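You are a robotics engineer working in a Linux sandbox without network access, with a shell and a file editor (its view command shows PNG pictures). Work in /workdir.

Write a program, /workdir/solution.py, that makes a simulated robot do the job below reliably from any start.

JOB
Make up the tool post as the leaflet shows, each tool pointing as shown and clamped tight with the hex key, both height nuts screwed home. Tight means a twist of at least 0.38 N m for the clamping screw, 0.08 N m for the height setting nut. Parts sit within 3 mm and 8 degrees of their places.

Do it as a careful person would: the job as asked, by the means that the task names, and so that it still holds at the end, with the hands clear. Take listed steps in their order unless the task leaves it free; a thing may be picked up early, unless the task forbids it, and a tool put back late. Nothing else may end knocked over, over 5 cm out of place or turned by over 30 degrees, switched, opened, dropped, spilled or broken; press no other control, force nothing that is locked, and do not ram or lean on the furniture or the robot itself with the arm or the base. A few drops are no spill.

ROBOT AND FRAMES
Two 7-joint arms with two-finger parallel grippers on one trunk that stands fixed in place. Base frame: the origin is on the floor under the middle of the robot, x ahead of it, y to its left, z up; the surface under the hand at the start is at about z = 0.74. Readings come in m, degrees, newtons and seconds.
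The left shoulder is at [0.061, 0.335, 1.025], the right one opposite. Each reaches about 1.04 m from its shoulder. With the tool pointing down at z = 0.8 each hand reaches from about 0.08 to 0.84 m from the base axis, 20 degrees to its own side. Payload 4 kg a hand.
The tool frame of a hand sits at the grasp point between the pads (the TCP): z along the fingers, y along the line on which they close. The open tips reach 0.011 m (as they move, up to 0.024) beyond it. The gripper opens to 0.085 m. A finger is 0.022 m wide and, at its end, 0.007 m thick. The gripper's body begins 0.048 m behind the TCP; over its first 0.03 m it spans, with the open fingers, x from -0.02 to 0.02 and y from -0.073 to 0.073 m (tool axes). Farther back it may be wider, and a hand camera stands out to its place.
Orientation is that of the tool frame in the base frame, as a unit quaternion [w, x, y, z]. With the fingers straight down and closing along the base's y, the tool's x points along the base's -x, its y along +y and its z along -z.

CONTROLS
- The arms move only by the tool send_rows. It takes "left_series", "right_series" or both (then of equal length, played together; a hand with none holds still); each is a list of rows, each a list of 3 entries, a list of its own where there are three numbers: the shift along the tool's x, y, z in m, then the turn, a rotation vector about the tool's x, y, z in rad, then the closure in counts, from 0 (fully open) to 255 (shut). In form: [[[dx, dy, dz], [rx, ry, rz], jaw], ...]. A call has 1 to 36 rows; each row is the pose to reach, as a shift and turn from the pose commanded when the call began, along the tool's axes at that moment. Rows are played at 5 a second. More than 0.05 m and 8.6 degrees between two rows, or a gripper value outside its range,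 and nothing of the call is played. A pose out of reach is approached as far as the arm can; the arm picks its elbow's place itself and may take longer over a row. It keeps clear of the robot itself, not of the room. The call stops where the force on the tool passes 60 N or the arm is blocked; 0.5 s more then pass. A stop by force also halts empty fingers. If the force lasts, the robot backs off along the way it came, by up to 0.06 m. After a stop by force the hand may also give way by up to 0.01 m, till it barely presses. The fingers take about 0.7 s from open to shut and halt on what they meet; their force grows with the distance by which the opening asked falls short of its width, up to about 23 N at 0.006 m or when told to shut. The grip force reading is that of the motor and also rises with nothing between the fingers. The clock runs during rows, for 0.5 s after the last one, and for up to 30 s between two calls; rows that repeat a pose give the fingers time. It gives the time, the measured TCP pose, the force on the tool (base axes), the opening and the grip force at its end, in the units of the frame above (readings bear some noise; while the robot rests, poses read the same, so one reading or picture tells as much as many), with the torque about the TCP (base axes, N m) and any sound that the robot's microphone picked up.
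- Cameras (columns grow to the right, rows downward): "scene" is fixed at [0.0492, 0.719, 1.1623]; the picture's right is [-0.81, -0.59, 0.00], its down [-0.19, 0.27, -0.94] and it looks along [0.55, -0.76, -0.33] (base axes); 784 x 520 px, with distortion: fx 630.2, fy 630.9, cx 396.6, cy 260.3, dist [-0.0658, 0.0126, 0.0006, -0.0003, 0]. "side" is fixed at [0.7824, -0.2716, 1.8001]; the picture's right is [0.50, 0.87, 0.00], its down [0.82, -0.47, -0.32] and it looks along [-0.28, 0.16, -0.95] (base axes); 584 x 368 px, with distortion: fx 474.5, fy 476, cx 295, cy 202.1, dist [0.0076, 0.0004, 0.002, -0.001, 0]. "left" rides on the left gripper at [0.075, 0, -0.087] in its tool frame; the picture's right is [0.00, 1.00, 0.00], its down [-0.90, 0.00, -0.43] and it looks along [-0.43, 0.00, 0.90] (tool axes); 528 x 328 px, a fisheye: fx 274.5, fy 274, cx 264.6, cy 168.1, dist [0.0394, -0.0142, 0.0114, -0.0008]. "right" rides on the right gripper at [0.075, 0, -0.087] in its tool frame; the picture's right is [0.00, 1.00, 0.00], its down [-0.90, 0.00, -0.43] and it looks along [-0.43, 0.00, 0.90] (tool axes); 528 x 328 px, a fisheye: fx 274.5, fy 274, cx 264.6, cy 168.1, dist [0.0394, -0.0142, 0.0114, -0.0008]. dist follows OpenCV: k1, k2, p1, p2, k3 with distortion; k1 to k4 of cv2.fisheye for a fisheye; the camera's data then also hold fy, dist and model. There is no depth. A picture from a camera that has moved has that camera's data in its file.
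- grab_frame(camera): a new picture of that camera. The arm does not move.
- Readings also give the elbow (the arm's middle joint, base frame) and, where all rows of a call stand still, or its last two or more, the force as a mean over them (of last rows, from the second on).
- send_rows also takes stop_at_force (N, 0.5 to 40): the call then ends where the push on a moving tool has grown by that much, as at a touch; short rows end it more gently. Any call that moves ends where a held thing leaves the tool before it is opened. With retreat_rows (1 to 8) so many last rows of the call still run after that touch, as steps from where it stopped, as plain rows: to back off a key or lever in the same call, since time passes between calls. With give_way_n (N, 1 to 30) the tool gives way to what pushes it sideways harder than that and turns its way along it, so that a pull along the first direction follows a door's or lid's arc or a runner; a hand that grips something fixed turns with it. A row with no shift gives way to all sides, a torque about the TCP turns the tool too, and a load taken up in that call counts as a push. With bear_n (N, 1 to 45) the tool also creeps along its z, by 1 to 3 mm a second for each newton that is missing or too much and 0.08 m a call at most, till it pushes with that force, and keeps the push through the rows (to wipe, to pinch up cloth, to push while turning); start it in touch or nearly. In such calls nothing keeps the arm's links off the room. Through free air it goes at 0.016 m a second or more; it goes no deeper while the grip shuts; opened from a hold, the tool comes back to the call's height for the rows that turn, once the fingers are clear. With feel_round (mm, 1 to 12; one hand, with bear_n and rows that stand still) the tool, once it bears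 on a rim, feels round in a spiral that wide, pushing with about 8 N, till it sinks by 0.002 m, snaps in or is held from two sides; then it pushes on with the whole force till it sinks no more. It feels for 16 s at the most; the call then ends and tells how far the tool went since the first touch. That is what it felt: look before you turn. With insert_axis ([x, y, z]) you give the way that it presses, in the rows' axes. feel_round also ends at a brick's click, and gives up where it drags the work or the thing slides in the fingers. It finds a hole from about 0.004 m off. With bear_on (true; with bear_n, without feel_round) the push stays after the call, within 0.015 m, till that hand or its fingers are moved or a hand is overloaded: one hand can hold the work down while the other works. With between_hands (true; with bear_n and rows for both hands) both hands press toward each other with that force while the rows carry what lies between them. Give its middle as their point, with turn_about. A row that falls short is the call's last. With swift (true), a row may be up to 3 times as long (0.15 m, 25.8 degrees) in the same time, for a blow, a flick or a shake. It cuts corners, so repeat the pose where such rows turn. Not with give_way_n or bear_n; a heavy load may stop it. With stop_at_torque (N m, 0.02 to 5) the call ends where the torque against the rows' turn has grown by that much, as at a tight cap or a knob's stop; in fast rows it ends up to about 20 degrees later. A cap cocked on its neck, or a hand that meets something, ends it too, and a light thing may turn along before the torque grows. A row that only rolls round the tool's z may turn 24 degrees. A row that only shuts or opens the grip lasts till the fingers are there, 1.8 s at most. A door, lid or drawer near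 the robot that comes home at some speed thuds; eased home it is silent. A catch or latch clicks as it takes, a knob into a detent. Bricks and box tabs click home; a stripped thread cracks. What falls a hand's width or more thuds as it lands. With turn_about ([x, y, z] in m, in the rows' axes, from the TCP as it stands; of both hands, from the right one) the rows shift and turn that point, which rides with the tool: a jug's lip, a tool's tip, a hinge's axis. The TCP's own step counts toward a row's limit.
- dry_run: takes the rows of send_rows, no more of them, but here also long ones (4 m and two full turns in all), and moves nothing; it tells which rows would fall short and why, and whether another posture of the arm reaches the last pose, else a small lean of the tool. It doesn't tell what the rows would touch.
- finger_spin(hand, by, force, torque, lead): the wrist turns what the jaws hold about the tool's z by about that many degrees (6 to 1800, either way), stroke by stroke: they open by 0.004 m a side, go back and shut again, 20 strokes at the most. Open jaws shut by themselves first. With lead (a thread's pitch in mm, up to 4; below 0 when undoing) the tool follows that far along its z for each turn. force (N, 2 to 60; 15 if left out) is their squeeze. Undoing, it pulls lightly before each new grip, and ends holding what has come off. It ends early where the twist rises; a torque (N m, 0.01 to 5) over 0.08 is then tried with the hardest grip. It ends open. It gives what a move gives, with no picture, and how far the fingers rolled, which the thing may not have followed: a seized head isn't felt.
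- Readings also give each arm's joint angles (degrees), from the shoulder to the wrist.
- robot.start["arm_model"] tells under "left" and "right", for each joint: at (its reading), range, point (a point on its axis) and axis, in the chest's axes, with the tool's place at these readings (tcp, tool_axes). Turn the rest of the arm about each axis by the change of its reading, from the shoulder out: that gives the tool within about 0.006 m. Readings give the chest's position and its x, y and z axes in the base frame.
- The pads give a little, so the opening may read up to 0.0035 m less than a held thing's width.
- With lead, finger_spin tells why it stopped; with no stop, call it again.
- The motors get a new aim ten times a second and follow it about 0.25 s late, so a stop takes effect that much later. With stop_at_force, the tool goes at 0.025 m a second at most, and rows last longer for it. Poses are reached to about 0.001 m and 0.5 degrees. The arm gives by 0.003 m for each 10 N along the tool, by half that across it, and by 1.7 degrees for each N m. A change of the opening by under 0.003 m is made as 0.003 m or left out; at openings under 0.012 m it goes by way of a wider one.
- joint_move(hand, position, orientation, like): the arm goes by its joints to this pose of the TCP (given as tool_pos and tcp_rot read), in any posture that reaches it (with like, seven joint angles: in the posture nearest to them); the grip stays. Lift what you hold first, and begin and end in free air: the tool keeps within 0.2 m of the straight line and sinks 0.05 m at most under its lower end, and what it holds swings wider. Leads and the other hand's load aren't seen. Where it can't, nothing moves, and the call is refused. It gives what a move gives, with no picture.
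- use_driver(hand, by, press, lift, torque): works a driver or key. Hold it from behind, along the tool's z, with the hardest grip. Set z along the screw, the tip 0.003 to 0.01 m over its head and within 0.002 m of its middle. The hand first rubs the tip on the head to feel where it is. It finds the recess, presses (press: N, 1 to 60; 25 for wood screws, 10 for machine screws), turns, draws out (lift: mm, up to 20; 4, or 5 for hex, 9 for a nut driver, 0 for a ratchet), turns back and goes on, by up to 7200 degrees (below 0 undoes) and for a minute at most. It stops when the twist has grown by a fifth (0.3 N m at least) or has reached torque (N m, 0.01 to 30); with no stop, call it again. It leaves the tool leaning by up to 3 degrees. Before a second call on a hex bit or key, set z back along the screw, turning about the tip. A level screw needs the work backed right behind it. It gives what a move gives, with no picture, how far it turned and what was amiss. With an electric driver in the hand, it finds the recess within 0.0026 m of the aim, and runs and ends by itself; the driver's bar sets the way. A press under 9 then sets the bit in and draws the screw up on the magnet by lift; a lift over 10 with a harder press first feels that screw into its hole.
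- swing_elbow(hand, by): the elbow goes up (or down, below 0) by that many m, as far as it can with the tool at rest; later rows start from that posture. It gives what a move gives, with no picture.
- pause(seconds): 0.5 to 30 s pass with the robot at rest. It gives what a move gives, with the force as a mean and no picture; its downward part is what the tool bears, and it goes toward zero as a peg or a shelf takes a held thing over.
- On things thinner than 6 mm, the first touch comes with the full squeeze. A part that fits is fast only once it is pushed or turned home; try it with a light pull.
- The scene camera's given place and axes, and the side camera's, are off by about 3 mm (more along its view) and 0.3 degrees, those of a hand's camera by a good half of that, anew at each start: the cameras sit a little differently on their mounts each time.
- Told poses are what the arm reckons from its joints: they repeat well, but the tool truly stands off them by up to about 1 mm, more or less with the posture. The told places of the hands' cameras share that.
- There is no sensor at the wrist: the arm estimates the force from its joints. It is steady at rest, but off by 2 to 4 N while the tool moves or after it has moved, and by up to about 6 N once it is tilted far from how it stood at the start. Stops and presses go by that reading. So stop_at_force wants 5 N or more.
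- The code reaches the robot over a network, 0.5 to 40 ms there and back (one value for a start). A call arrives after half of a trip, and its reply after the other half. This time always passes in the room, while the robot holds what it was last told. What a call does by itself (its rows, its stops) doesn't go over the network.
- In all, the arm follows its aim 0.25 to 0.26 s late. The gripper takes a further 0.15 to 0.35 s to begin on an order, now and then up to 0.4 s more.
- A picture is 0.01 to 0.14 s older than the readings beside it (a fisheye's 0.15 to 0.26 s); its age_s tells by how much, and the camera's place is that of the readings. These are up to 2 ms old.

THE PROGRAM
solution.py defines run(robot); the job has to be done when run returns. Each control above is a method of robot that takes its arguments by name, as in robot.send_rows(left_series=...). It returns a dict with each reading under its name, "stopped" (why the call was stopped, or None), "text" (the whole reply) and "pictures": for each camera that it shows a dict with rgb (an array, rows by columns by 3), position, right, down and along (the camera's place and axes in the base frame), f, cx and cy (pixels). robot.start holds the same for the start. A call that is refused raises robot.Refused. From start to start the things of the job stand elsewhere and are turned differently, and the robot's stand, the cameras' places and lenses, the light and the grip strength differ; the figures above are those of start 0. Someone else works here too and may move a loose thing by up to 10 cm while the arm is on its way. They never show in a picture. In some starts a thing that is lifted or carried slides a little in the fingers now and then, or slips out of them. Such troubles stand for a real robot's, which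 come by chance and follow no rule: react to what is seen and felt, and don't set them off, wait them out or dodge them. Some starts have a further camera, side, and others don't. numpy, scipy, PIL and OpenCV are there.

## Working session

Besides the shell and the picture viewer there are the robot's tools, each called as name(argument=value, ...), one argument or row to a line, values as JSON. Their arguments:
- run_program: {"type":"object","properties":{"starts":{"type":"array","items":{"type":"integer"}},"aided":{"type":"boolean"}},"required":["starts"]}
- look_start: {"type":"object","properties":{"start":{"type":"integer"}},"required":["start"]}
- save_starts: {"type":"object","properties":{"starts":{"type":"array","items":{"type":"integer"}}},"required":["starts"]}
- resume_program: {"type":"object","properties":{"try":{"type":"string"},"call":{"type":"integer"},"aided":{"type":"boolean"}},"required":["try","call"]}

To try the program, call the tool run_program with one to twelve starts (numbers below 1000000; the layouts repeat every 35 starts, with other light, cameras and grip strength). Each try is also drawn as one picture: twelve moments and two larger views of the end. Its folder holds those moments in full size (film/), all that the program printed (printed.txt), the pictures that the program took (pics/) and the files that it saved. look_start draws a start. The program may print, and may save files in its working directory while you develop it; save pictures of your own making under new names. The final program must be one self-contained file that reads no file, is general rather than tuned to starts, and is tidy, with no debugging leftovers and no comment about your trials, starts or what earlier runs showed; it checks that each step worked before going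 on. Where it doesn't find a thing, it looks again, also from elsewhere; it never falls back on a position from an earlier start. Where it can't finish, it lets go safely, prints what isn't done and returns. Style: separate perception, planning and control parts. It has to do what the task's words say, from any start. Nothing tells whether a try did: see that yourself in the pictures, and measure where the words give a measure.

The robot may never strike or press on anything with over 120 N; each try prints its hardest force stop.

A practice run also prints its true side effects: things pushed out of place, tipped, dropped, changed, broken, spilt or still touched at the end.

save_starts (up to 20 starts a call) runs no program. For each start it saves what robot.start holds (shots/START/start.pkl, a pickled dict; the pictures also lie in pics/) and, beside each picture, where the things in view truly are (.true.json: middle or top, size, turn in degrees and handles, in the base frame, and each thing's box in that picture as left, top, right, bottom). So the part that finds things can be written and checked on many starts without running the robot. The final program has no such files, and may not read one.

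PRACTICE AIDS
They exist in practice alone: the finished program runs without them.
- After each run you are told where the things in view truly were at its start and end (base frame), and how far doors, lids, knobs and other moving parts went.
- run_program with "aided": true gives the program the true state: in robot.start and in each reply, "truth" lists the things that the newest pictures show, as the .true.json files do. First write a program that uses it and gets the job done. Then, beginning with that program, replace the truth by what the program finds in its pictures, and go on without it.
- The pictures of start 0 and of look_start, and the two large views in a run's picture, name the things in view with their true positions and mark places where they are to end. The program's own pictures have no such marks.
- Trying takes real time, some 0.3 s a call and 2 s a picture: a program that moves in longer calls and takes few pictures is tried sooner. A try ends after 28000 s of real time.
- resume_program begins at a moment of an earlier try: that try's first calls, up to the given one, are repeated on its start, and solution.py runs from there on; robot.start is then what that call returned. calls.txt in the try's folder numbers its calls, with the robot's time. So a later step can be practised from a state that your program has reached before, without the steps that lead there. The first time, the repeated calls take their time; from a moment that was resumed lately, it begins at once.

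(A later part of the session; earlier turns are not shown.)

```bash
cd /workdir; cat src/40_reach.py src/42_terrain.py src/44_grasps.py src/46_plan.py
```

```text
# ======================================================================================================
# Planning
# ======================================================================================================

DOWN = np.diag([-1.0, 1.0, -1.0])
CAMERA = pose([0.075, 0, -0.087], frame([-0.43, 0, 0.903], [-0.903, 0, -0.43]))


class Reach:
    """What an arm can reach with its elbow up."""

    def __init__(self, model, chest):
        points, tool_z = np.array(model['point']), np.array(model['tool_axes'][2])
        self.shoulder = chest + points[1]
        self.upper, self.fore = np.linalg.norm(points[3] - points[1]), np.linalg.norm(points[5] - points[3])
        self.hand = np.linalg.norm(np.array(model['tcp']) - points[5])
        self.roll_sign = np.sign(np.dot(model['axis'][6], tool_z))

    def posture(self, poses):
        """Distance from shoulder to wrist, bend of the wrist and roll of the last joint, for poses of the tool."""
        T = np.asarray(poses)
        z = T[..., :3, 2]
        span = T[..., :3, 3] - self.hand * z - self.shoulder
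        length = np.linalg.norm(span, axis=-1, keepdims=True)
        along = span / length
        a = (self.upper ** 2 - self.fore ** 2 + length ** 2) / (2 * length)
        elbow = a * along + np.sqrt((self.upper ** 2 - a ** 2).clip(0)) * unit(Z - along * along[..., 2:])
        forearm = unit(span - elbow)
        hinge = np.cross(z, forearm)
        bend = np.degrees(np.arccos((forearm * z).sum(-1).clip(-1, 1)))
        roll = np.degrees(np.arctan2((hinge * T[..., :3, 0]).sum(-1), (hinge * T[..., :3, 1]).sum(-1)))
        return length[..., 0], bend, roll

    def strain(self, poses, roll=None):
        """0 for an easy pose, growing towards the arm's limits, infinite beyond them."""
        length, bend, own_roll = self.posture(poses)
        roll = own_roll if roll is None else roll
        slack = self.upper + self.fore - length
        nearness = np.array([(0.06 - slack) / 0.052, (0.45 - length) / 0.13, (bend - 95) / 17, (45 - bend) / 27,
                             (abs(roll) - 110) / 58]).clip(0)
        return np.where(nearness.max(0) > 1, np.inf, (nearness ** 2).sum(0))

    def line(self, start, goal, roll, step=0.045, turn=8.0):
        """Poses on a straight way, rolling the way round that the last joint (now at `roll`) allows."""
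        leans = [swing(-Z, T[:3, 2]) for T in (start, goal)]
        yaws = [heading(-(spin(-lean) @ T[:3, 0])) for lean, T in zip(leans, (start, goal))]
        short = wrap(yaws[1] - yaws[0])
        best = None
        for by in (short, short - math.copysign(360, short)):
            sweep = abs(by) + math.degrees(np.linalg.norm(leans[1] - leans[0]))
            n = max(1, math.ceil(np.linalg.norm(goal[:3, 3] - start[:3, 3]) / step), math.ceil(sweep / turn))
            poses = [pose(start[:3, 3] + t * (goal - start)[:3, 3],
                          spin(leans[0] + t * (leans[1] - leans[0])) @ rot(Z, yaws[0] + t * by) @ DOWN)
                     for t in np.arange(n + 1) / n]
            rolls = np.unwrap(np.r_[roll, self.posture(poses)[2]], period=360)[1:]
            if best is None or abs(rolls[-1]) < abs(best[1][-1]):
                best = poses[1:], rolls[1:]
            if abs(rolls[-1]) < 180:
                break
        return best


def camera_pose(target, azimuth, dip, distance):
    """Tool pose whose camera looks at the target, facing that azimuth and dipped so far below the level."""
    along = rot(Z, azimuth) @ rot(Y, dip)
    return pose(np.asarray(target) - distance * along[:, 0], frame(along[:, 0], along[:, 2])) @ inverse(CAMERA)




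SLACK = 0.007    # by how much the fingers open beyond a part's width, at the least


@functools.cache
def hand_points(width):
    """Points on the fingers and on the rest of the hand, in the tool frame, at an opening in whole millimetres."""
    shape = hand_shape(width)
    fingers = np.vstack([np.vstack([s.skin(0.0025), s.edges(0.001)[0]]) for s in shape.solids[:4]])
    return fingers, shape.skin[shape.skin[:, 2] < (tip_reach(width) - 33) * MM]


class Terrain:
    """How high things stand over each spot of the bench, plain and widened by some margins."""

    ORIGIN, SIZE, MARGINS = np.array([0.15, -0.75]), (1000, 1500), (1, 3, 6, 12)

    def __init__(self, bodies, bench):
        self.bench = bench
        self.top = np.full(self.SIZE, bench, np.float32)
        for body in bodies:
            for solid in body.shape.solids:
                self._raise(solid, body.T)
        self.wide = {m: cv2.dilate(self.top, cv2.getStructuringElement(cv2.MORPH_ELLIPSE, (2 * m + 1,) * 2))
                     for m in self.MARGINS}

    def _raise(self, solid, T):
        cells = (apply(T, solid.corners)[:, :2] - self.ORIGIN) / MM
        (x0, y0), (x1, y1) = np.clip([cells.min(0), cells.max(0) + 2], 0, self.SIZE).astype(int)
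        planes = solid.planes @ inverse(T)
        slope = np.where(abs(planes[:, 2]) < 1e-4, 1e-4, planes[:, 2])
        spots = np.stack(np.meshgrid(np.arange(x0, x1), np.arange(y0, y1), indexing='ij'), -1) * MM + self.ORIGIN
        heights = -(spots @ planes[:, :2].T + planes[:, 3]) / slope
        top, bottom = heights[..., slope > 0].min(-1), heights[..., slope < 0].max(-1)
        self.top[x0:x1, y0:y1] = np.maximum(self.top[x0:x1, y0:y1], np.where(top > bottom, top, 0))

    def gap(self, points, margin):
        """How far the lowest of the points is above the things within so many millimetres of it."""
        i, j = np.round((points[..., :2] - self.ORIGIN) / MM).astype(int).reshape(-1, 2).T
        return (points[..., 2].ravel() - self.wide[margin].take(i * self.SIZE[1] + j, mode='clip')).min()

    def crowding(self, T, *widths):
        """0 if the hand stands free at these openings, more as things come near, infinite if it would touch them."""
        fingers, hand = (apply(T, np.vstack(p)) for p in zip(*[hand_points(round(w / MM)) for w in widths]))
        if self.gap(fingers, 1) < 0.0006 or self.gap(hand, 3) < 0.003:
            return np.inf
        return (2.0 * (self.gap(fingers, 3) < 0.0006) + 0.5 * (self.gap(fingers, 6) < 0.0006)
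                + 2.0 * (self.gap(hand, 6) < 0.005) + 0.5 * (self.gap(hand, 12) < 0.01))

    def free_spots(self, low, high, radius, count):
        """Level spots well apart, on the bench or on a board, with so much room about them."""
        (x0, y0), (x1, y1) = np.clip((np.array([low[:2], high[:2]]) - self.ORIGIN) / MM, 0, self.SIZE).astype(int)
        top, spots = self.top[x0:x1, y0:y1], []
        room = np.max([cv2.distanceTransform(np.pad(abs(top - self.bench - floor * MM) < MM, 1).astype(np.uint8),
                                             cv2.DIST_L2, 5)[1:-1, 1:-1] for floor in (0, BOARD_TOP)], 0) * MM
        while len(spots) < count and room.max() > radius:
            i, j = np.unravel_index(room.argmax(), room.shape)
            spots.append(np.r_[self.ORIGIN + np.array([x0 + i, y0 + j]) * MM, top[i, j]])
            cv2.circle(room, (int(j), int(i)), 90, 0, -1)
        return spots


def plan_route(arm, goal, terrain):
    """Legs that take the hand and its load up, over and down to the goal; None if there is no such way."""
    load = np.vstack([thin(np.vstack(hand_points(round(arm.width / MM))), 0.008),
                      apply(arm.grip, arm.held.shape.skin) if arm.held else np.zeros((0, 3))])
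    far = np.linalg.norm((goal - arm.T)[:2, 3]) > 0.06 or np.abs(goal - arm.T)[:3, :3].max() > 0.5
    home = pose([0.42, arm.sign * 0.24, 1.0], rot(Z, arm.sign * 150) @ DOWN)

    def above(T, lowest):
        T = shifted(T, max(0.0, lowest - apply(T, load)[:, 2].min()) * Z)
        for _ in range(8):
            if arm.reach.posture(T)[0] > arm.reach.upper + arm.reach.fore - 0.009:
                T = shifted(T, 0.003 * unit((arm.reach.shoulder - T[:3, 3]) * [1, 1, 0]))
        return T

    for detour, height in itertools.product((False, True), (0.08, 0.11, 0.14, 0.18) if far else (0, 0.04, 0.08, 0.11, 0.14)):
        stops = [above(arm.T, terrain.bench + height), *[home] * detour, above(goal, terrain.bench + height)]
        roll, clear = arm.roll, True
        for a, b in zip(stops, stops[1:]):
            poses, rolls = arm.reach.line(a, b, roll, 0.015, 8)
            roll = rolls[-1]
            lengths, bends, _ = arm.reach.posture(poses)
            clear = (clear and lengths.max() < arm.reach.upper + arm.reach.fore - 0.004 and bends.max() < 117
                     and terrain.gap(np.array([apply(T, load) for T in [a, *poses]]), 12) > 0.012)
        if clear:
            return [*stops, goal]
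    return None


class Grasp:
    """A way to hold a part: the tool's pose in the part's frame, the opening, and how poor a hold it is.

    The point of the part lies `aside` from the middle of the pads and `depth` behind their tips. A grasp that can bring
    the part to its place has a `lead`: the shift from that place at which the fingers must let go.
    """

    def __init__(self, point, closing, approach, width, aside, depth, cost, lead):
        R = frame(approach, closing)
        self.point, self.width, self.cost = np.array(point) * MM, width * MM, cost
        self.T = pose(self.point - MM * (aside * R[:, 0] + (tip_reach(width) - depth) * R[:, 2]), R)
        self.lead = None if lead is None else pose(np.array(lead) * MM)


def pinches(point, closing, approach, width, pads, cost=0.0, lead=None):
    """Grasps at one point, with the hand either way round. Each of the pads is (pitch, aside, depth)."""
    return [Grasp(point, sign * closing, rot(closing, pitch) @ approach, width, sign * aside, depth,
                  cost + (pitch / 70) ** 2 + 0.4 * max(0.0, 5.5 - depth), lead)
            for pitch, aside, depth in pads for sign in BOTH]


def either_way(*pads):
    return [(sign * pitch, sign * aside, depth) for pitch, aside, depth in pads for sign in BOTH]


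GRASPS = {
    PLUNGERS: [*pinches((-5, 0, 8), Y, -Z, 15.8, [(0, -6, 6.3)], lead=(-12, 0, 0)),
               *pinches((0, 0, 11), Y, -Z, 15.8, [(0, 0, 8), (20, 0, 5.5), (35, 3, 5.5)]),
               *pinches((3, 0, 11), Y, -Z, 15.8, [(45, 0, 4)]),
               *pinches((5, 0, 8), Y, -X, 15.8, [(0, 0, 8)]),
               *pinches((0, 0, 11), X, -Z, 19.8, [(0, 0, 8), (25, 0, 5)])],
    SPINDLES: [*pinches((0, 0, 41), Y, -Z, 13.9, [(0, 0, 6), (20, -3, 6)], lead=(0, 0, 2)),
               *pinches((0, 0, 38.5), Y, -Z, 13.9, [(67, -6.5, 5), (82, -6, 8)], lead=(0, 0, 4)),
               *pinches((0, 0, 30), Y, -Z, 21.4, [(37, 4, 6), (52, 4, 6)], 2.0, lead=(0, 0, 4)),
               *pinches((0, 0, 14), Y, Z, 13.9, [(0, 0, 6), (-50, -3, 4), (-98, 0, 6)], 1.0),
               *pinches((0, 0, 22), Z, -X, 43.3, [(0, 0, 7)], 1.5)],
    HOLDERS: [*[grasp for yaw, cost in ((0, 0.0), (45, 0.7), (90, 0.7), (135, 0.7)) for grasp in pinches(
                  (STUD_X, 0, 49), level(yaw), -Z, 7.3, [(0, 0, 6.5), *either_way((18, 0, 6))], cost, lead=(0, 0, 8))],
              *[grasp for s in BOTH for grasp in (
                  *pinches((0, s * 27, 26), X, -Z, 35, [(0, 0, 14), (-s * 45, 0, 12)], 2.0),
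                  *pinches((0, s * 30, 19), X, -s * Y, 35, [(0, 0, 14)], 2.0),
                  *[g for t in BOTH for g in pinches((t * 7, s * 27, 19), Z, -t * X, 37.5, [(0, 0, 12), (s * t * 45, 0, 12)], 2.0)])]],
    TOOLS: [*pinches((38, 0, 7), Y, -Z, 11.8, [(0, 0, 5.5), (-15, 2, 3.7)], lead=(15, 0, 1.3)),
            *pinches((44, 0, 7), Y, -Z, 11.8, [(15, 2, 3.5)], lead=(8, 0, 1.3)),
            *pinches((-48, 0, 7), Y, -Z, 11.8, [(0, 0, 5.5)], 0.3, lead=(-22, 0, 1.1)),
            *pinches((-48, 0, 7), Y, -Z, 11.8, [(-15, -2, 3.5)], 0.3, lead=(-17, 0, 1.1)),
            *[grasp for roll in (0, 90, 180, 270) for x in (-35, -3, 28) for grasp in pinches(
                np.array([x, 0, 6]) + rot(X, roll) @ Z, rot(X, roll) @ Y, rot(X, roll) @ -Z, 11.9,
                [(0, 0, 5.5), *either_way((25, 7, 4.2))], abs(x) / 60)]],
    SCREWS: [*pinches((0, 0, 26), Y, -Z, 13, [(0, 0, 5)], lead=(0, 0, 0)),
             *pinches((0, 0, 24), Y, -Z, 13, [(37, 7, 3.9), (52, 6, 3.6), (67, 3, 3.7), (82, -1, 5.5)], lead=(0, 0, 1)),
             *pinches((0, 0, 8), Y, Z, 7.5, [(0, 0, 5), (-50, -8, 2.5)], 1.0),
             *pinches((0, 0, 14), Z, -X, 28, [(0, 0, 4)], 1.5)],
    NUTS: [*pinches((0, 0, 26), Y, -Z, 21.8, [(0, 0, 7)], lead=(0, 0, 0)),
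           *pinches((0, 0, 25), Y, -Z, 21.8, [(20, 2, 6), (38, 4, 7), (53, 4, 7), (68, 3, 7), (98, 0, 8)]),
           *pinches((0, 0, 2), Y, Z, 29.5, [(0, 0, 8), (-40, -3, 7)], 1.0),
           *pinches((0, 0, 15.5), Z, -X, 31, [(0, 0, 8)], 1.5)],
    KEYS: [*pinches((0, 0, 91.7), Y, X, 6, [(0, 0, 13)], lead=(0, 0, 0)),
           *[grasp for s in BOTH for z, cost in ((32, 0.0), (18, 0.7)) for grasp in (
               *pinches((0, 0, z), X, s * Y, 6.9, [(0, 0, 6), *either_way((25, 3, 5))], cost),
               *pinches((0, 0, z), X, s * Y, 6.9, [(0, 0, 2)], cost))]]}

# The ways in which a part may be put down between two grasps.
RESTS = {PLUNGERS: [np.eye(3)], SPINDLES: [np.eye(3), rot(Y, -82)], TOOLS: [np.eye(3)], SCREWS: [rot(Y, -82)],
         HOLDERS: [np.eye(3), rot(X, 90), rot(X, -90)], NUTS: [np.eye(3), rot(Y, -98)], KEYS: []}


def labellings(kind, T):
    """The poses that stand for the same lie of a part; those of a turned part start with its y axis level."""
    if kind.tints is not SILVER:
        return T @ np.array(kind.twins)
    if kind.round or abs(T[2, 2]) < 0.8:
        T = T @ pose(rotation=rot(Z, heading(T[2, :3])))
    return T @ np.array([pose(rotation=rot(Z, a)) for a in range(0, 360, 30 if kind.round else 60)])


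@functools.cache
def hands_apart(first, second):
    """Whether two hands can hold a part at once in these grasps, and each can come and go."""
    points = thin(np.vstack(hand_points(round(first.width / MM) + 14)), 0.006)
    shape = hand_shape(round(second.width / MM) + 14)
    return all(shape.depth(apply(pose(b * Z) @ inverse(second.T) @ first.T @ pose(-a * Z), points)).min() > 0.006
               for a, b in ((0, 0), (0.03, 0), (0, 0.03), (0.06, 0), (0, 0.06)))


def meeting(giver, first, taker, second, bench):
    """The cost of a hand-over, and the pose in the air at which the part goes most easily from one grasp to the other."""
    if not hands_apart(first, second):
        return np.inf, None
    across = giver.sign * (second.T - first.T)[:3, 2]
    middle = (first.T + second.T)[:3, 3] / 2
    angles = np.array(list(itertools.product(range(0, 360, 15), (0, -20, 20), (0, -25, 25))))
    rotations = Rotation.from_euler('yxz', angles, degrees=True).as_matrix() @ frame(Y, X) @ frame(across, [3, 5, 7]).T
    poses = np.array([pose([x, 0, bench + 0.24] - R @ middle, R) for x in (0.4, 0.5) for R in rotations])
    costs = np.tile((angles[:, 1:] ** 2).sum(1) / 2000, 2)
    for arm, grasp in ((giver, first), (taker, second)):
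        tools = poses @ grasp.T
        costs = costs + arm.reach.strain(tools) + arm.reach.strain(tools @ pose(-0.06 * Z))
        costs[(tools[:, 2, 2] > 0.05) | (arm.sign * tools[:, 1, 2] > -0.3)] = np.inf
    return costs.min(), poses[costs.argmin()]


class Goal:
    """Poses at any of which a part is wanted, and the grasps that may bring it there, with their leads."""

    def __init__(self, kind, places, any_grasp=False):
        self.places = places
        self.leads = {g: np.eye(4) if any_grasp else g.lead for g in GRASPS[kind] if any_grasp or g.lead is not None}


Step = collections.namedtuple('Step', 'action arm grasp T')


class Planner:
    """The cheapest chain of picking, putting down and handing over that takes a part to its goal.

    The graph's nodes are holds (an arm and a grasp) and stands (the part's pose now, its places, and free spots). Its
    edges start with hopeful costs, and are checked for room only once a shortest path runs over them.
    """

    PUT, PASS = 5.0, 6.0

    def __init__(self, arms, terrain, part, goal, spots):
        self.terrain, self.kind, self.goal = terrain, part.kind, goal
        self.holds = [(arm, grasp) for arm in arms for grasp in GRASPS[part.kind]]
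        self.stands = [part.T, *goal.places, *[shifted(resting(part.shape, rot(Z, yaw) @ rotation, 0), spot) for spot in spots
                                               for rotation in RESTS[part.kind] for yaw in range(0, 360, 30)]]
        self.first_spot = 1 + len(goal.places)
        self.twins = np.array([labellings(part.kind, T) for T in self.stands])
        self.twins[1:self.first_spot] = np.array(goal.places)[:, None]
        self.strains = np.array([self._strains(arm, grasp) for arm, grasp in self.holds])
        holder = next((arm for arm in arms if arm.held is part), None)
        self.source = self.holds.index((holder, holder.grasp)) if holder else len(self.holds)
        self.checked = {}

    def _tools(self, grasp, stand):
        lead = self.goal.leads.get(grasp, np.eye(4)) if 0 < stand < self.first_spot else np.eye(4)
        return self.twins[stand] @ lead @ grasp.T

    def _strains(self, arm, grasp):
        tools = self.twins @ grasp.T
        tools[1:self.first_spot] = [self._tools(grasp, stand) for stand in range(1, self.first_spot)]
        possible = (tools[..., 2, 2] < -0.1) & (abs(tools[..., 2, 1]) < 0.55)
        possible[1:self.first_spot, 1:] = False
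        possible[1:self.first_spot] &= grasp in self.goal.leads
        possible[self.first_spot:] &= tools[self.first_spot:, :, 2, 2] < -0.45
        strains = np.full(possible.shape, np.inf)
        strains[possible] = arm.reach.strain(tools[possible]) + 2 * abs(tools[possible][:, 2, 1])
        return strains

    def _check_stand(self, hold, stand):
        grasp, tools, best = self.holds[hold][1], self._tools(self.holds[hold][1], stand), (np.inf, None)
        for twin in np.argsort(self.strains[hold, stand]):
            if self.strains[hold, stand, twin] < best[0]:
                cost = self.strains[hold, stand, twin] + self.terrain.crowding(tools[twin], grasp.width, grasp.width + SLACK)
                best = min(best, (cost, self.twins[stand, twin]), key=lambda item: item[0])
        return best

    def _may_pass(self, first, second):
        return (first[0] is not second[0] and np.linalg.norm(first[1].point - second[1].point) > 0.045
                and first[1].T[:3, 2] @ second[1].T[:3, 2] < 0.6 and self.kind in (TOOLS, KEYS))

    def solve(self):
        """The cost and the steps; an infinite cost and no steps if there is no way."""
        n, m = len(self.holds), len(self.stands)
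        tolls, extras = np.full((2, n + m, n + m), np.inf)
        tolls[n:, :n] = [0.01 + grasp.cost for _, grasp in self.holds]
        tolls[n + 1:n + self.first_spot] = np.inf
        tolls[:n, n + 1:] = np.where(np.arange(1, m) < self.first_spot, 0.01, self.PUT)
        tolls[:n, :n] = [[self.PASS + b[1].cost if self._may_pass(a, b) else np.inf for b in self.holds] for a in self.holds]
        extras[:n, n:], extras[n:, :n], extras[:n, :n] = self.strains.min(2), self.strains.min(2).T, 0
        for hold, stand in np.argwhere(np.isfinite(extras[:n, n:n + self.first_spot])):
            self._check(hold, n + stand, extras)
        for _ in range(1500):
            costs, before = csgraph.dijkstra(csgraph.csgraph_from_dense(tolls + extras, null_value=np.inf),
                                             indices=self.source, return_predecessors=True)
            path = [n + 1 + costs[n + 1:n + self.first_spot].argmin()]
            if np.isinf(costs[path[0]]):
                break
            while path[0] != self.source:
                path.insert(0, before[path[0]])
            edges = list(zip(path, path[1:]))
            if not sum(self._check(*sorted(edge), extras) for edge in edges):
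                return costs[path[-1]], [self._step(*edge) for edge in edges]
        return np.inf, []

    def _check(self, hold, other, extras):
        """Find the true cost of an edge; tells whether that was still to do."""
        if (hold, other) in self.checked:
            return False
        n = len(self.holds)
        cost, self.checked[hold, other] = (self._check_stand(hold, other - n) if other >= n else
                                           meeting(*self.holds[hold], *self.holds[other], self.terrain.bench))
        extras[hold, other] = extras[other, hold] = cost
        return True

    def _step(self, source, target):
        n = len(self.holds)
        action = 'pick' if source >= n else 'pass' if target < n else 'place' if target < n + self.first_spot else 'put'
        return Step(action, *self.holds[target if target < n else source], self.checked[tuple(sorted((source, target)))])
```

```bash
cd /workdir; cat src/60_arm.py src/70_crew.py xh.py
```

```text
# ======================================================================================================
# Control
# ======================================================================================================

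SHUT = 255


class Trouble(Exception):
    """A step did not go as planned; it may be tried again after a new look."""


def jaw_for(width):
    return int(np.clip(round((0.0853 - width) / 0.000335), 0, SHUT))


class Arm:
    """One arm with its gripper and camera. Every move starts from the measured pose."""

    def __init__(self, robot, side, readings):
        self.robot, self.side, self.readings = robot, side, readings
        self.sign = 1 if side == 'left' else -1
        self.reach = Reach(robot.start['arm_model'][side], np.array(robot.start['chest position']))
        self.mount = np.eye(4)
        self.jaw = jaw_for(self.width)
        self.held = None       # the part in the fingers
        self.grip = None       # its pose in the tool frame

    def reading(self, name):
        return self.readings[f'{self.side}_{name}']

    @property
    def T(self):
        w, x, y, z = self.reading('tcp_rot')
        return pose(self.reading('tool_pos'), Rotation.from_quat([x, y, z, w]).as_matrix())

    @property
    def width(self):
        return self.reading('width')

    @property
    def force(self):
        return np.array(self.reading('force'))

    @property
    def roll(self):
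        return self.reach.roll_sign * self.reading('joint angles')[6]

    def call(self, control, **arguments):
        try:
            reply = getattr(self.robot, control)(**arguments)
        except self.robot.Refused as refusal:
            raise Trouble(f'{control} was refused: {refusal}') from None
        self.readings.update(reply)
        if self.held is not None:
            self.held.T = self.T @ self.grip
        return reply

    def rows(self, poses):
        back = inverse(self.T)
        return [[(back @ T)[:3, 3].tolist(), rotvec((back @ T)[:3, :3]).tolist(), self.jaw] for T in poses]

    def play(self, poses, **options):
        """Run through the poses; gives the last reply, which tells whether the arm was stopped."""
        for first in range(0, len(poses), 36):
            part = poses[first:first + 36]
            if first:
                if np.linalg.norm(self.T[:3, 3] - poses[first - 1][:3, 3]) > 0.004:
                    break
            reply = self.call('send_rows', **{f'{self.side}_series': self.rows(part)}, **options)
            if reply['stopped']:
                break
        return reply

    def glide(self, goal, step=0.045, turn=7.5, rest=0, **options):
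        poses = self.reach.line(self.T, goal, self.roll, step, turn)[0]
        return self.play(poses + [goal] * rest, **options)

    def set_jaw(self, jaw):
        self.jaw = jaw
        return self.call('send_rows', **{f'{self.side}_series': [[[0, 0, 0], [0, 0, 0], jaw]]})

    def view(self, picture):
        view = View(picture, self.mount, [Body(finger_screen(round(self.width / MM)), self.T)])
        view.arm, view.tool, view.width = self, self.T, self.width
        return view

    def look(self):
        return self.view(self.robot.grab_frame(camera=self.side)['pictures'][self.side])



    def travel(self, goal, terrain):
        """Go to a pose by a free way, and come to rest there."""
        route = plan_route(self, goal, terrain)
        if route is None:
            raise Trouble('there is no free way for the hand')
        for stop in route:
            if np.abs(stop - self.T).max() > 0.002 or stop is goal:
                if self.glide(stop, rest=2 * (stop is goal))['stopped']:
                    raise Trouble('the hand met something on its way')
        if np.linalg.norm((self.T - goal)[:3, 3]) > 0.004 or np.abs(self.T - goal)[:3, :3].max() > 0.04:
            raise Trouble('the hand did not get to its place')


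class Crew:
    """Both arms and what they know: looking, fetching and putting down."""

    def __init__(self, robot):
        readings = dict(robot.start)
        self.robot, self.arms = robot, [Arm(robot, side, readings) for side in ('left', 'right')]
        self.world = World(BENCH)

    def other(self, arm):
        return self.arms[arm is self.arms[0]]

    def terrain(self, but=()):
        return self.world.terrain([*but, *(arm.held for arm in self.arms)])

    def park(self, arm):
        stand = pose([0.33, arm.sign * 0.45, 1.03], rot(Z, arm.sign * 130) @ DOWN)
        if np.abs(arm.T - stand).max() > 0.02:
            arm.travel(stand, self.terrain())

    def go(self, arm, goal):
        """Bring one hand to a pose, with the other out of its way."""
        self.park(self.other(arm))
        arm.travel(goal, self.terrain())

    def view_from(self, arm, choices):
        """A picture from the easiest of some poses, given with their costs; None if none is within reach."""
        terrain = self.terrain()
        costs = arm.reach.strain([T for T, _ in choices]) + [cost for _, cost in choices]
        for k in np.argsort(costs)[:np.isfinite(costs).sum()]:
            T = choices[k][0]
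            if terrain.gap(apply(T, np.vstack(hand_points(round(arm.width / MM)))), 12) > 0.015 and plan_route(arm, T, terrain):
                self.go(arm, T)
                return arm.look()
        return None

    def close_views(self, arm, target, count, distance=0.17):
        """Pictures of one spot from places well apart."""
        poses = [(camera_pose(target, azimuth, dip, distance), abs(dip - 68) / 60)
                 for azimuth in range(0, 360, 20) for dip in (55, 65, 75, 90, 105, 120)]
        views = []
        for _ in range(count):
            turns = abs(arm.reach.posture([T for T, _ in poses])[2] - arm.roll) / 400
            repeats = [sum(3 * max(0, 1 - np.linalg.norm((T @ CAMERA)[:3, 3] - view.eye) / 0.09) for view in views)
                       for T, _ in poses]
            view = self.view_from(arm, [(T, cost + turn + repeat) for (T, cost), turn, repeat in zip(poses, turns, repeats)])
            views += [view] if view else []
        return views

    def sweep(self, arm, middle):
        """Pictures from above of the arm's half of the bench."""
        ys = [middle[1] + arm.sign * (0.065 + 0.13 * k) for k in range(4)]
        spots = ([(middle[0] - 0.15 + 0.03 * (-1) ** k, y) for k, y in enumerate(ys[::-1])]
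                 + [(middle[0] + 0.05 - 0.03 * (-1) ** k, y) for k, y in enumerate(ys)])
        views = [self.view_from(arm, [(camera_pose([x, y, BENCH], 180, dip, 0.28), (dip - 90) / 30)
                                      for dip in (90, 100, 110, 120)]) for x, y in spots]
        return [view for view in views if view]

    def survey(self):
        world, start = self.world, self.robot.start['pictures'].values()
        middle = spot_block([View(picture) for picture in start], BENCH) + 0.012 * X
        world.block = Body(BLOCK, pose(middle))
        world.leaflet = Body(LEAFLET, pose(middle + 0.1 * X))
        views = []
        for arm in self.arms:
            views += self.sweep(arm, middle)
            target = middle + 0.06 * Z
            arm.block_views = [self.view_from(arm, [(camera_pose(target, azimuth + d, dip, 0.2), abs(d) / 100 + abs(dip - 70) / 100)
                                                    for dip in (65, 75, 85, 95, 105) for d in (0, -20, 20)])
                               for azimuth in (70, 140, 220, 290)]
        world.find_block(views, middle)
        for arm in self.arms:
            own = [view for view in views if view.arm is arm]
            arm.mount, match = calibrate(world.block, [v for v in arm.block_views if v] + best_views(own, world.block, 2))
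            print('calibrated', match, arm.mount[:3, 3], world.block.T[:3, 3])
            for view in own:
                view.T = view.told @ arm.mount
        world.find_fixtures(views)
        world.parts = world.find_parts({kind: kind.count for kind in KINDS}, views, middle - [0.3, 0.55, 0], middle + [0.26, 0.55, 0])


def truth(arm, name):
    r = arm.robot.grab_frame(camera=arm.side); CALLS[0] += 1
    for t in r.get('truth') or []:
        if name in t['name'] and np.linalg.norm(np.array(t['centre'][:2]) - arm.T[:2, 3]) < 0.09: print('   truth', t['name'], t['centre'], t['yaw'], t['tilt'])
def nearest(w, kind, xy):
    return min((p for p in w.parts if p.kind is kind), key=lambda p: np.linalg.norm(p.middle[:2] - xy))
def inspect(crew, arm, part, azs=(0, 70)):
    views = crew.close_views(arm, part.middle, 2)
    before = part.middle
    refine(part, views, crew.world.bodies([part]), BENCH)
    print('inspect', part.kind.name, (part.middle - before) / MM, round(part.match, 2), part.middle / MM)
    part.views = views
    return views
def pick(crew, arm, part, grasp, extra=0.010, lift=0.05):
    arm.jaw = jaw_for(grasp.width + extra)
    goal = part.T @ grasp.T
    print('pick strain', arm.reach.strain(goal), 'crowd', crew.terrain([part]).crowding(goal, grasp.width, grasp.width + extra))
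    crew.go(arm, shifted(goal, 0.035 * Z))
    v = arm.look(); before = part.middle
    refine(part, [v, *getattr(part, 'views', [])], crew.world.bodies([part]), BENCH)
    print('hover', (part.middle - before) / MM, round(part.match, 2))
    show(v, [part], 'hover')
    goal = part.T @ grasp.T
    r = arm.glide(goal, step=0.02, stop_at_force=12)
    print('down', r['stopped'], (arm.T - goal)[:3, 3] / MM, arm.force)
    arm.set_jaw(SHUT)
    print('width', arm.width / MM, grasp.width, arm.reading('grasp_force'), arm.force)
    arm.held, arm.grip = part, inverse(arm.T) @ part.T
    arm.play([shifted(arm.T, z * MM * Z) for z in (2, 5, 9, 13, 17, 22, 28, 38, 50, 50, 50)])
    print('lifted', arm.width, arm.force)
    return gauge(arm)
def gauge(arm, v=None, others=(), turn=1.5):
    v = v or arm.look(); part = arm.held
    moves = Freedom(pose(part.middle, arm.T[:3, :3]), (1.0, 0.7, 0.5), (1.5, 1.5, turn))
    c = adjust([Link(part, v, [moves], (), others)], (5, 3, 2, 1.5))
    part.match = agreement(part, [v], others)[0]
    print('gauge', moves.value[:3] / MM, np.degrees(moves.value[3:]), round(part.match, 2))
    arm.grip = inverse(arm.T) @ part.T
    show(v, [part], 'held')
    return v
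def sight(crew, arm, v=None):
    v = v or arm.look(); b = crew.world.block; before = b.T
    refit(b, [v], (2, 2, 0.01), (0.01, 0.01, 1), [p for p in crew.world.parts], (6, 4, 2.5, 1.5), slack=0.2)
    print('block', (b.T - before)[:3, 3] / MM, round(heading(b.T[:3, 0]), 2), round(b.match, 2), b.T[:3, 3] / MM)
    show(v, [b, *crew.world.parts], 'block', half=150, size=600)
    return v
def rel(crew, T): return (inverse(crew.world.block.T) @ T)[:3, 3] / MM

def choose(crew, arm, part, grasps, places, extra=0.01):
    terrain = crew.terrain([part]); best = []
    for g in grasps:
        ends = [(arm.reach.strain(P @ g.T) + terrain.crowding(P @ g.T, g.width, g.width + 0.005), k) for k, P in enumerate(places)]
        for tw in part.kind.twins:
            T = part.T @ tw @ g.T
            if T[2, 2] < -0.5:
                best.append((g.cost + arm.reach.strain(T) + terrain.crowding(T, g.width, g.width + extra) + min(ends)[0], len(best), tw, g, places[min(ends)[1]]))
    cost, _, tw, g, P = min(best); print('cost', round(cost, 2))
    assert np.isfinite(cost)
    part.T = part.T @ tw
    return g, P
def at(crew, x, y, z, yaw=0): return crew.world.block.T @ pose(np.array([x, y, z]) * MM, rot(Z, yaw))
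def adopt(crew, arm, kind, xy):
    w = crew.world; c = np.r_[xy, BENCH + 0.01]
    views = crew.close_views(arm, c, 4, 0.2)
    found = w.find_parts({kind: 1}, [v for v in views if v], c - 0.04, c + 0.04)
    print('adopt', [(p.middle / MM, p.match) for p in found]); w.parts += found
    return found[0]
```

```bash
cd /workdir; cat e2.py e3.py e4.py e5.py e6.py; cat t20.py t21.py; ls runs; ls runs/021_start0 | head -50
```

```text
def run(robot):
    crew = restore(robot, 'runs/010_start0/survey.state'); w = crew.world; L, R = crew.arms
    print(L.mount, R.mount, w.block.T)
    for arm, side, xy in ((R, -1, (0.632, -0.467)), (L, 1, (0.728, 0.095))):
        part = nearest(w, PLUNGERS, xy)
        inspect(crew, arm, part)
        place = w.block.T @ pose(np.array([0, side * 41, 46.05]) * MM, rot(Z, -90 * side))
        terrain = crew.terrain([part])
        best = []
        for tw in PLUNGERS.twins:
            for g in pinches((-5, 0, 8), Y, -Z, 15.8, (0, 15, 30, -15, -30), ((6, 6), (-6, 6))):
                T, P = part.T @ tw @ g.T, shifted(place, side * 0.012 * Y) @ g.T
                if T[2, 2] < -0.5:
                    best.append((g.cost + arm.reach.strain(T) + arm.reach.strain(P) + terrain.crowding(T, 0.016, 0.026) + terrain.crowding(P, 0.016), len(best), tw, g))
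        cost, _, tw, g = min(best); print('cost', cost, g.T)
        part.T = part.T @ tw
        pick(crew, arm, part, g)
        truth(arm, 'plunger')
        out = lambda d: w.block.T @ pose(np.array([0, side * (41 + d), 46.05]) * MM, rot(Z, -90 * side)) @ inverse(arm.grip)
        crew.go(arm, out(28))
        v = sight(crew, arm); gauge(arm, v)
        arm.glide(out(22), rest=1)
        print('aim err', rel(crew, part.T), arm.force)
        save(crew, 'before' + arm.side)
        axis = (arm.T[:3, :3].T @ part.T[:3, 0]).tolist()
        r = arm.play([arm.T] * 10, bear_n=8, feel_round=3, insert_axis=axis)
        print(r['text'])
        print('after', rel(crew, part.T), arm.force)
        v = sight(crew, arm); gauge(arm, v); print('after', rel(crew, part.T))
        arm.held = None
        arm.set_jaw(jaw_for(0.024))
        back = out(33); arm.glide(back, rest=1)
        v = sight(crew, arm); truth(arm, 'plunger')
        arm.set_jaw(SHUT)
        r = arm.glide(out(0), step=0.005, stop_at_force=8)
        print('pushed', r['stopped'], rel(crew, arm.T), arm.force)
        arm.glide(out(35), rest=2)
        part.T = out(0) @ arm.grip
        arm.set_jaw(jaw_for(0.05))
        v = sight(crew, arm); truth(arm, 'plunger')
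        save(crew, 'plunger' + arm.side)

def run(robot):
    crew = restore(robot, 'runs/015_start0/plungers.state'); w = crew.world; L, R = crew.arms
    for arm, side, xy in ((L, 1, (0.58, 0.175)), (R, -1, (0.452, -0.312))):
        part = nearest(w, SPINDLES, xy) if side == 1 else adopt(crew, arm, SPINDLES, xy)
        inspect(crew, arm, part)
        g, P = choose(crew, arm, part, pinches((0, 0, 42), Y, -Z, 13.9, (0,), ((0, 6),)), [at(crew, 0, side * 21, 49, 60 * k) for k in range(6)])
        pick(crew, arm, part, g)
        up = lambda d: shifted(at(crew, 0, side * 21, 48, heading(P[:3, 0])), d * MM * Z) @ inverse(arm.grip)
        crew.go(arm, up(40))
        v = sight(crew, arm); gauge(arm, v)
        arm.glide(up(30), rest=2)
        print('aim err', rel(crew, part.T), arm.force)
        r = arm.play([arm.T] * 10, bear_n=8, feel_round=3)
        print('after', rel(crew, part.T), arm.force)
        arm.held = None
        arm.set_jaw(jaw_for(0.02))
        arm.glide(shifted(arm.T, 0.04 * Z), rest=2)
        v = sight(crew, arm); truth(arm, 'spindle')
    save(crew, 'spindles')
    for arm, side, xy in ((L, 1, (0.521, 0.354)), (R, -1, (0.464, -0.202))):
        part = nearest(w, HOLDERS, xy)
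        inspect(crew, arm, part)
        g, P = choose(crew, arm, part, pinches((STUD_X, 0, 49), Y, -Z, 7.3, (0,), ((0, 7),)), [at(crew, 0, side * 60, 50, 90 * side)])
        pick(crew, arm, part, g)
        up = lambda z: at(crew, 0, side * 60, z, 90 * side) @ inverse(arm.grip)
        crew.go(arm, up(90))
        v = sight(crew, arm); gauge(arm, v, turn=4)
        arm.glide(up(79), rest=2)
        print('aim err', rel(crew, part.T), arm.force)
        save(crew, 'holderup' + arm.side)
        r = arm.play([arm.T] * 10, bear_n=8, feel_round=3)
        print('after', rel(crew, part.T), arm.force)
        v = sight(crew, arm); truth(arm, 'holder')
        arm.held = None
        arm.set_jaw(jaw_for(0.02))
        arm.glide(shifted(arm.T, 0.04 * Z), rest=2)
        refit(part, [arm.look()], (1, 1, 6), 1, [w.block], (10, 6, 4, 2)); print(rel(crew, part.T))
        v = sight(crew, arm); truth(arm, 'holder')
    save(crew, 'holders')

def run(robot):
    crew = restore(robot, 'runs/015_start0/plungers.state'); w = crew.world; L, R = crew.arms
    arm = L; arm.jaw = SHUT
    print(arm.T[:3, 3] / MM, arm.width)
    show(arm.look(), [nearest(w, SPINDLES, (0.58, 0.175))], 'grip')
    for k in range(8):
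        arm.glide(shifted(arm.T, 0.004 * Z), rest=2)
        print(arm.T[:3, 3] / MM, arm.width / MM, arm.force)
    truth(arm, 'spindle')

def run(robot):
    crew = restore(robot, 'runs/018_start0/holders.state'); w = crew.world; L, R = crew.arms
    w.block.T = pose(np.r_[w.block.T[:2, 3], BENCH], rot(Z, heading(w.block.T[:3, 0])))
    for side in BOTH:
        nearest(w, HOLDERS, at(crew, 0, side * 60, 0)[:2, 3]).T = at(crew, 0, side * 60, 30, 90 * side)
        nearest(w, SPINDLES, at(crew, 0, side * 21, 0)[:2, 3]).T = at(crew, 0, side * 21, 48)
    for arm, side in ((R, -1), (L, 1)):
        arm.jaw = SHUT
        T = at(crew, 0, side * 73, 125) @ pose(rotation=rot(Z, 180) @ DOWN)
        crew.go(arm, T)
        arm.glide(shifted(T, -0.033 * Z), step=0.005, stop_at_force=15); print('pushed', rel(crew, arm.T)); arm.glide(T, rest=2); truth(arm, 'tool holder')
    for arm, side, xy, gx, off in ((R, -1, (0.689, -0.305), 40, 13), (L, 1, (0.676, 0.309), -46, -21)):
        part = nearest(w, TOOLS, xy)
        inspect(crew, arm, part)
        place = lambda d, dz=0, off=off: at(crew, side * (8 + off), side * (67.5 + d), 38.7 + dz, 0 if side == 1 else 180)
        g, P = choose(crew, arm, part, pinches((gx, 0, 7), Y, -Z, 11.8, (0,), ((0, 5.5),)), [place(0, 1.5)])
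        pick(crew, arm, part, g)
        truth(arm, 'turning')
        crew.go(arm, place(22, 1.5) @ inverse(arm.grip))
        v = sight(crew, arm); gauge(arm, v, w.bodies([part])); truth(arm, 'turning')
        arm.glide(place(17, 1.5) @ inverse(arm.grip), rest=2)
        print('aim err', rel(crew, part.T), arm.force)
        save(crew, 'toolup' + arm.side)
        r = arm.glide(place(0, 1.5) @ inverse(arm.grip), step=0.004, stop_at_force=7)
        print('after', rel(crew, part.T), arm.force); truth(arm, 'turning')
        arm.held = None
        arm.set_jaw(jaw_for(0.02))
        arm.glide(shifted(arm.T, 0.03 * Z), step=0.01, rest=2)
        part.T = place(0)
        v = sight(crew, arm); truth(arm, 'turning')
        arm.jaw = SHUT
        end, o = (62, 1) if off > 0 else (-46, -1)
        R_ = rot(Y, 10 * o * side) @ arm.T[:3, :3]
        push = lambda x, z: pose(apply(at(crew, side * x, side * 67.5, z), [0, 0, 0]), R_) @ pose([0, 0, -0.02])
        arm.glide(push(end + off + o * 15, 75), rest=2)
        arm.glide(push(end + off + o * 15, 45), step=0.01, stop_at_force=10)
        arm.glide(push(end + o * 11, 45), step=0.004, stop_at_force=10)
        arm.glide(push(end + o * 17, 75), step=0.01, rest=2)
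        part.T = place(0, 0, 0)
        v = sight(crew, arm); truth(arm, 'turning')
    save(crew, 'tools')

def run(robot):
    crew = restore(robot, 'runs/020_start0/toolupright.state'); w = crew.world; L, R = crew.arms
    L.jaw = R.jaw = SHUT; R.held = None; CALLS[0] = 309
    nearest(w, TOOLS, (0.63, -0.1)).T = at(crew, -8, -66.5, 38.7, 180)
    for arm, side, xy, gx, off in ((L, 1, (0.676, 0.309), -46, -24),):
        part = nearest(w, TOOLS, xy)
        inspect(crew, arm, part)
        place = lambda d, dz=0, off=off: at(crew, side * (8 + off), side * (67.5 + d), 38.7 + dz, 0 if side == 1 else 180)
        g, P = choose(crew, arm, part, pinches((gx, 0, 7), Y, -Z, 11.8, (0,), ((0, 5.5),)), [place(0, 1.5)])
        pick(crew, arm, part, g)
        truth(arm, 'turning')
        crew.go(arm, place(22, 1.5) @ inverse(arm.grip))
        v = sight(crew, arm); gauge(arm, v, w.bodies([part])); truth(arm, 'turning')
        arm.glide(place(17, 1.5) @ inverse(arm.grip), rest=2)
        print('aim err', rel(crew, part.T), arm.force)
        save(crew, 'toolup' + arm.side)
        r = arm.glide(place(0, 1.5) @ inverse(arm.grip), step=0.004, stop_at_force=7)
        print('after', rel(crew, part.T), arm.force); truth(arm, 'turning')
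        arm.held = None
        arm.set_jaw(jaw_for(0.02))
        arm.glide(shifted(arm.T, 0.03 * Z), step=0.01, rest=2)
        part.T = place(0)
        v = sight(crew, arm); truth(arm, 'turning')
        arm.jaw = SHUT
        end, o = (62, 1) if off > 0 else (-46, -1)
        R_ = rot(Y, 10 * o * side) @ arm.T[:3, :3]
        push = lambda x, z: pose(apply(at(crew, side * x, side * 67.5, z), [0, 0, 0]), R_) @ pose([0, 0, -0.02])
        arm.glide(push(end + off + o * 15, 75), rest=2)
        arm.glide(push(end + off + o * 15, 45), step=0.01, stop_at_force=10)
        arm.glide(push(end + o * 11, 45), step=0.004, stop_at_force=10)
        arm.glide(push(end + o * 17, 75), step=0.01, rest=2)
        part.T = place(0, 0, 0)
        v = sight(crew, arm); truth(arm, 'turning')
    save(crew, 'tools')
    arm, side = R, -1
    part = nearest(w, SCREWS, (0.582, -0.258))
    inspect(crew, arm, part)
    g, P = choose(crew, arm, part, [x for a in range(0, 180, 30) for x in pinches((0, 0, 26), level(a), -Z, 12.7, (0,), ((0, 5),))], [at(crew, -26, side * 68.5, 67.5, a) for a in range(0, 360, 30)])
    pick(crew, arm, part, g)
    up = lambda d: shifted(at(crew, -26, side * 68.5, 67.5, heading(P[:3, 0])), d * MM * Z) @ inverse(arm.grip)
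    crew.go(arm, up(12))
    v = sight(crew, arm); gauge(arm, v)
    arm.glide(up(4), rest=2)
    print('aim err', rel(crew, part.T), arm.force); truth(arm, 'screw')
    save(crew, 'screwup')
    arm.glide(up(-15), step=0.003, stop_at_force=6)
    print('touch', rel(crew, part.T), arm.force); truth(arm, 'screw')
    for k in range(2):
        r = arm.call('finger_spin', hand=arm.side, by=720, lead=1.25)
        print('spun', rel(crew, part.T), arm.force, arm.width, arm.roll); truth(arm, 'screw'); show(arm.look(), [part], 'spun')
    save(crew, 'spun')
exec(open('/workdir/dev.py').read())
def loadv(run, ks=None):
    out=[]
    for f in sorted(glob.glob(f'/workdir/runs/{run}/s0*.pkl')):
        d=pickle.load(open(f,'rb')); v=View(d['pic'],d['mount'],[Body(finger_screen(round(d['width']/MM)),d['T'])]); v.tool=d['T']; v.side=d['side']; out.append(v)
    return out if ks is None else [out[k] for k in ks]
def loadstate(path):
    d=pickle.load(open('/workdir/runs/'+path,'rb')); SH={'block': BLOCK, 'rest': REST, 'leaflet': LEAFLET, 'L': BOARDS[1], 'R': BOARDS[-1]}
    w=World(BENCH); w.front, w.block, w.leaflet = d['front'], Body(BLOCK, d['block']), Body(LEAFLET, d['leaflet'])
    w.fixtures = [Body(SH[k], T) for k, T in d['fixtures']]
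    for n, v in d['parts']:
        p = Part(next(k for k in KINDS if k.name == n), v['T']); vars(p).update(v); w.parts.append(p)
    return w
def nearest(w, kind, xy):
    return min((p for p in w.parts if p.kind is kind), key=lambda p: np.linalg.norm(p.middle[:2] - xy))
ST=pickle.load(open('/workdir/shots/0/start.pkl','rb'))
REACH={s:Reach(ST['arm_model'][s],np.array(ST['chest position'])) for s in ('left','right')}
class FakeArm:
    def __init__(s,side): s.side=side; s.sign=1 if side=='left' else -1; s.reach=REACH[side]; s.held=None
ARMS=[FakeArm('left'),FakeArm('right')]
def desc(steps): return ' | '.join('%s %s g%d tilt%d'%(s.action,s.arm.side[0],[g for k in GRASPS.values() for g in [k] if s.grasp in k][0].index(s.grasp),angle((s.T@s.grasp.T)[:3,2],-Z))+(' @%s'%np.round(s.T[:3,3],2) if s.action in('put','pass') else '') for s in steps)
exec(open('/workdir/t20.py').read())
w=loadstate('021_start0/spun.state')
at=lambda x,y,z,yaw=0: w.block.T @ pose(np.array([x, y, z]) * MM, rot(Z, yaw))
b=w.block.T[:3,3]
def go(part,goal):
    t=time.time(); terrain=w.terrain([part]); spots=terrain.free_spots([w.front,b[1]-0.42],b+[0.1,0.42,0],part.shape.radius+0.012,8); t1=time.time()
    P=Planner(ARMS,terrain,part,goal,spots); t2=time.time(); c,steps=P.solve(); print(part.kind.name,round(c,2),desc(steps),'t',np.round([t1-t,t2-t1,time.time()-t2],2),len(P.checked),len(spots)); return steps
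key=nearest(w,KEYS,(0.5,0))
st=go(key,Goal(KEYS,[at(-26,-68.5,90,a)@pose(rotation=rot(Y,90))@pose([-0.0327,0,-0.0917]) for a in range(0,360,30)]))
print(st[1].T@st[0].grasp.T, st[1].T@st[1].grasp.T)
go(nearest(w,SCREWS,(0.612,0.281)),Goal(SCREWS,[at(26,68.5,60,a) for a in range(0,360,30)]))
go(nearest(w,SCREWS,(0.612,0.281)),Goal(SCREWS,[at(26,-68.5,60,a) for a in range(0,360,30)]))
go(nearest(w,NUTS,(0.485,-0.386)),Goal(NUTS,[at(0,56,85,a) for a in range(0,360,30)]))
tool=nearest(w,TOOLS,(0.65,0.1)); 
for roll in (0,90,180):
    tool.T=shifted(resting(TOOL,rot(Z,30)@rot(X,roll),BENCH),[0.5,0.15,0]); go(tool,Goal(TOOLS,[at(8,67.3,38.7,0)]))
h=nearest(w,HOLDERS,(0.65,0.1)); w.parts.remove(tool)
for R in (rot(Y,90),rot(Y,-90),rot(X,90)):
    h.T=shifted(resting(HOLDER,rot(Z,30)@R,BENCH),[0.52,0.37,0]); go(h,Goal(HOLDERS,[at(0,60,30,90)]))
003_start0
004_start0
005_start0
006_start0
007_start21
007_start7
008_start1
008_start13
008_start18
008_start19
008_start2
008_start32
008_start34
009_start1
009_start2
010_start0
011_start0
012_start0
013_start0
014_start0
015_start0
016_start0
017_start0
018_start0
019_start0
020_start0
021_start0
calls.txt
film
film.png
o0323_hover.png
o0327_held.png
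o0332_block.png
o0332_held.png
o0339_block.png
o0345_block.png
o0360_hover.png
o0364_held.png
o0368_block.png
o0368_held.png
o0375_spun.png
o0378_spun.png
pics
printed.txt
s000.pkl
s001.pkl
s002.pkl
s003.pkl
s004.pkl
s005.pkl
s006.pkl
s007.pkl
s008.pkl
s009.pkl
s010.pkl
s011.pkl
s012.pkl
s013.pkl
screwup.state
solution.py
spun.state
tools.state
toolupleft.state
```

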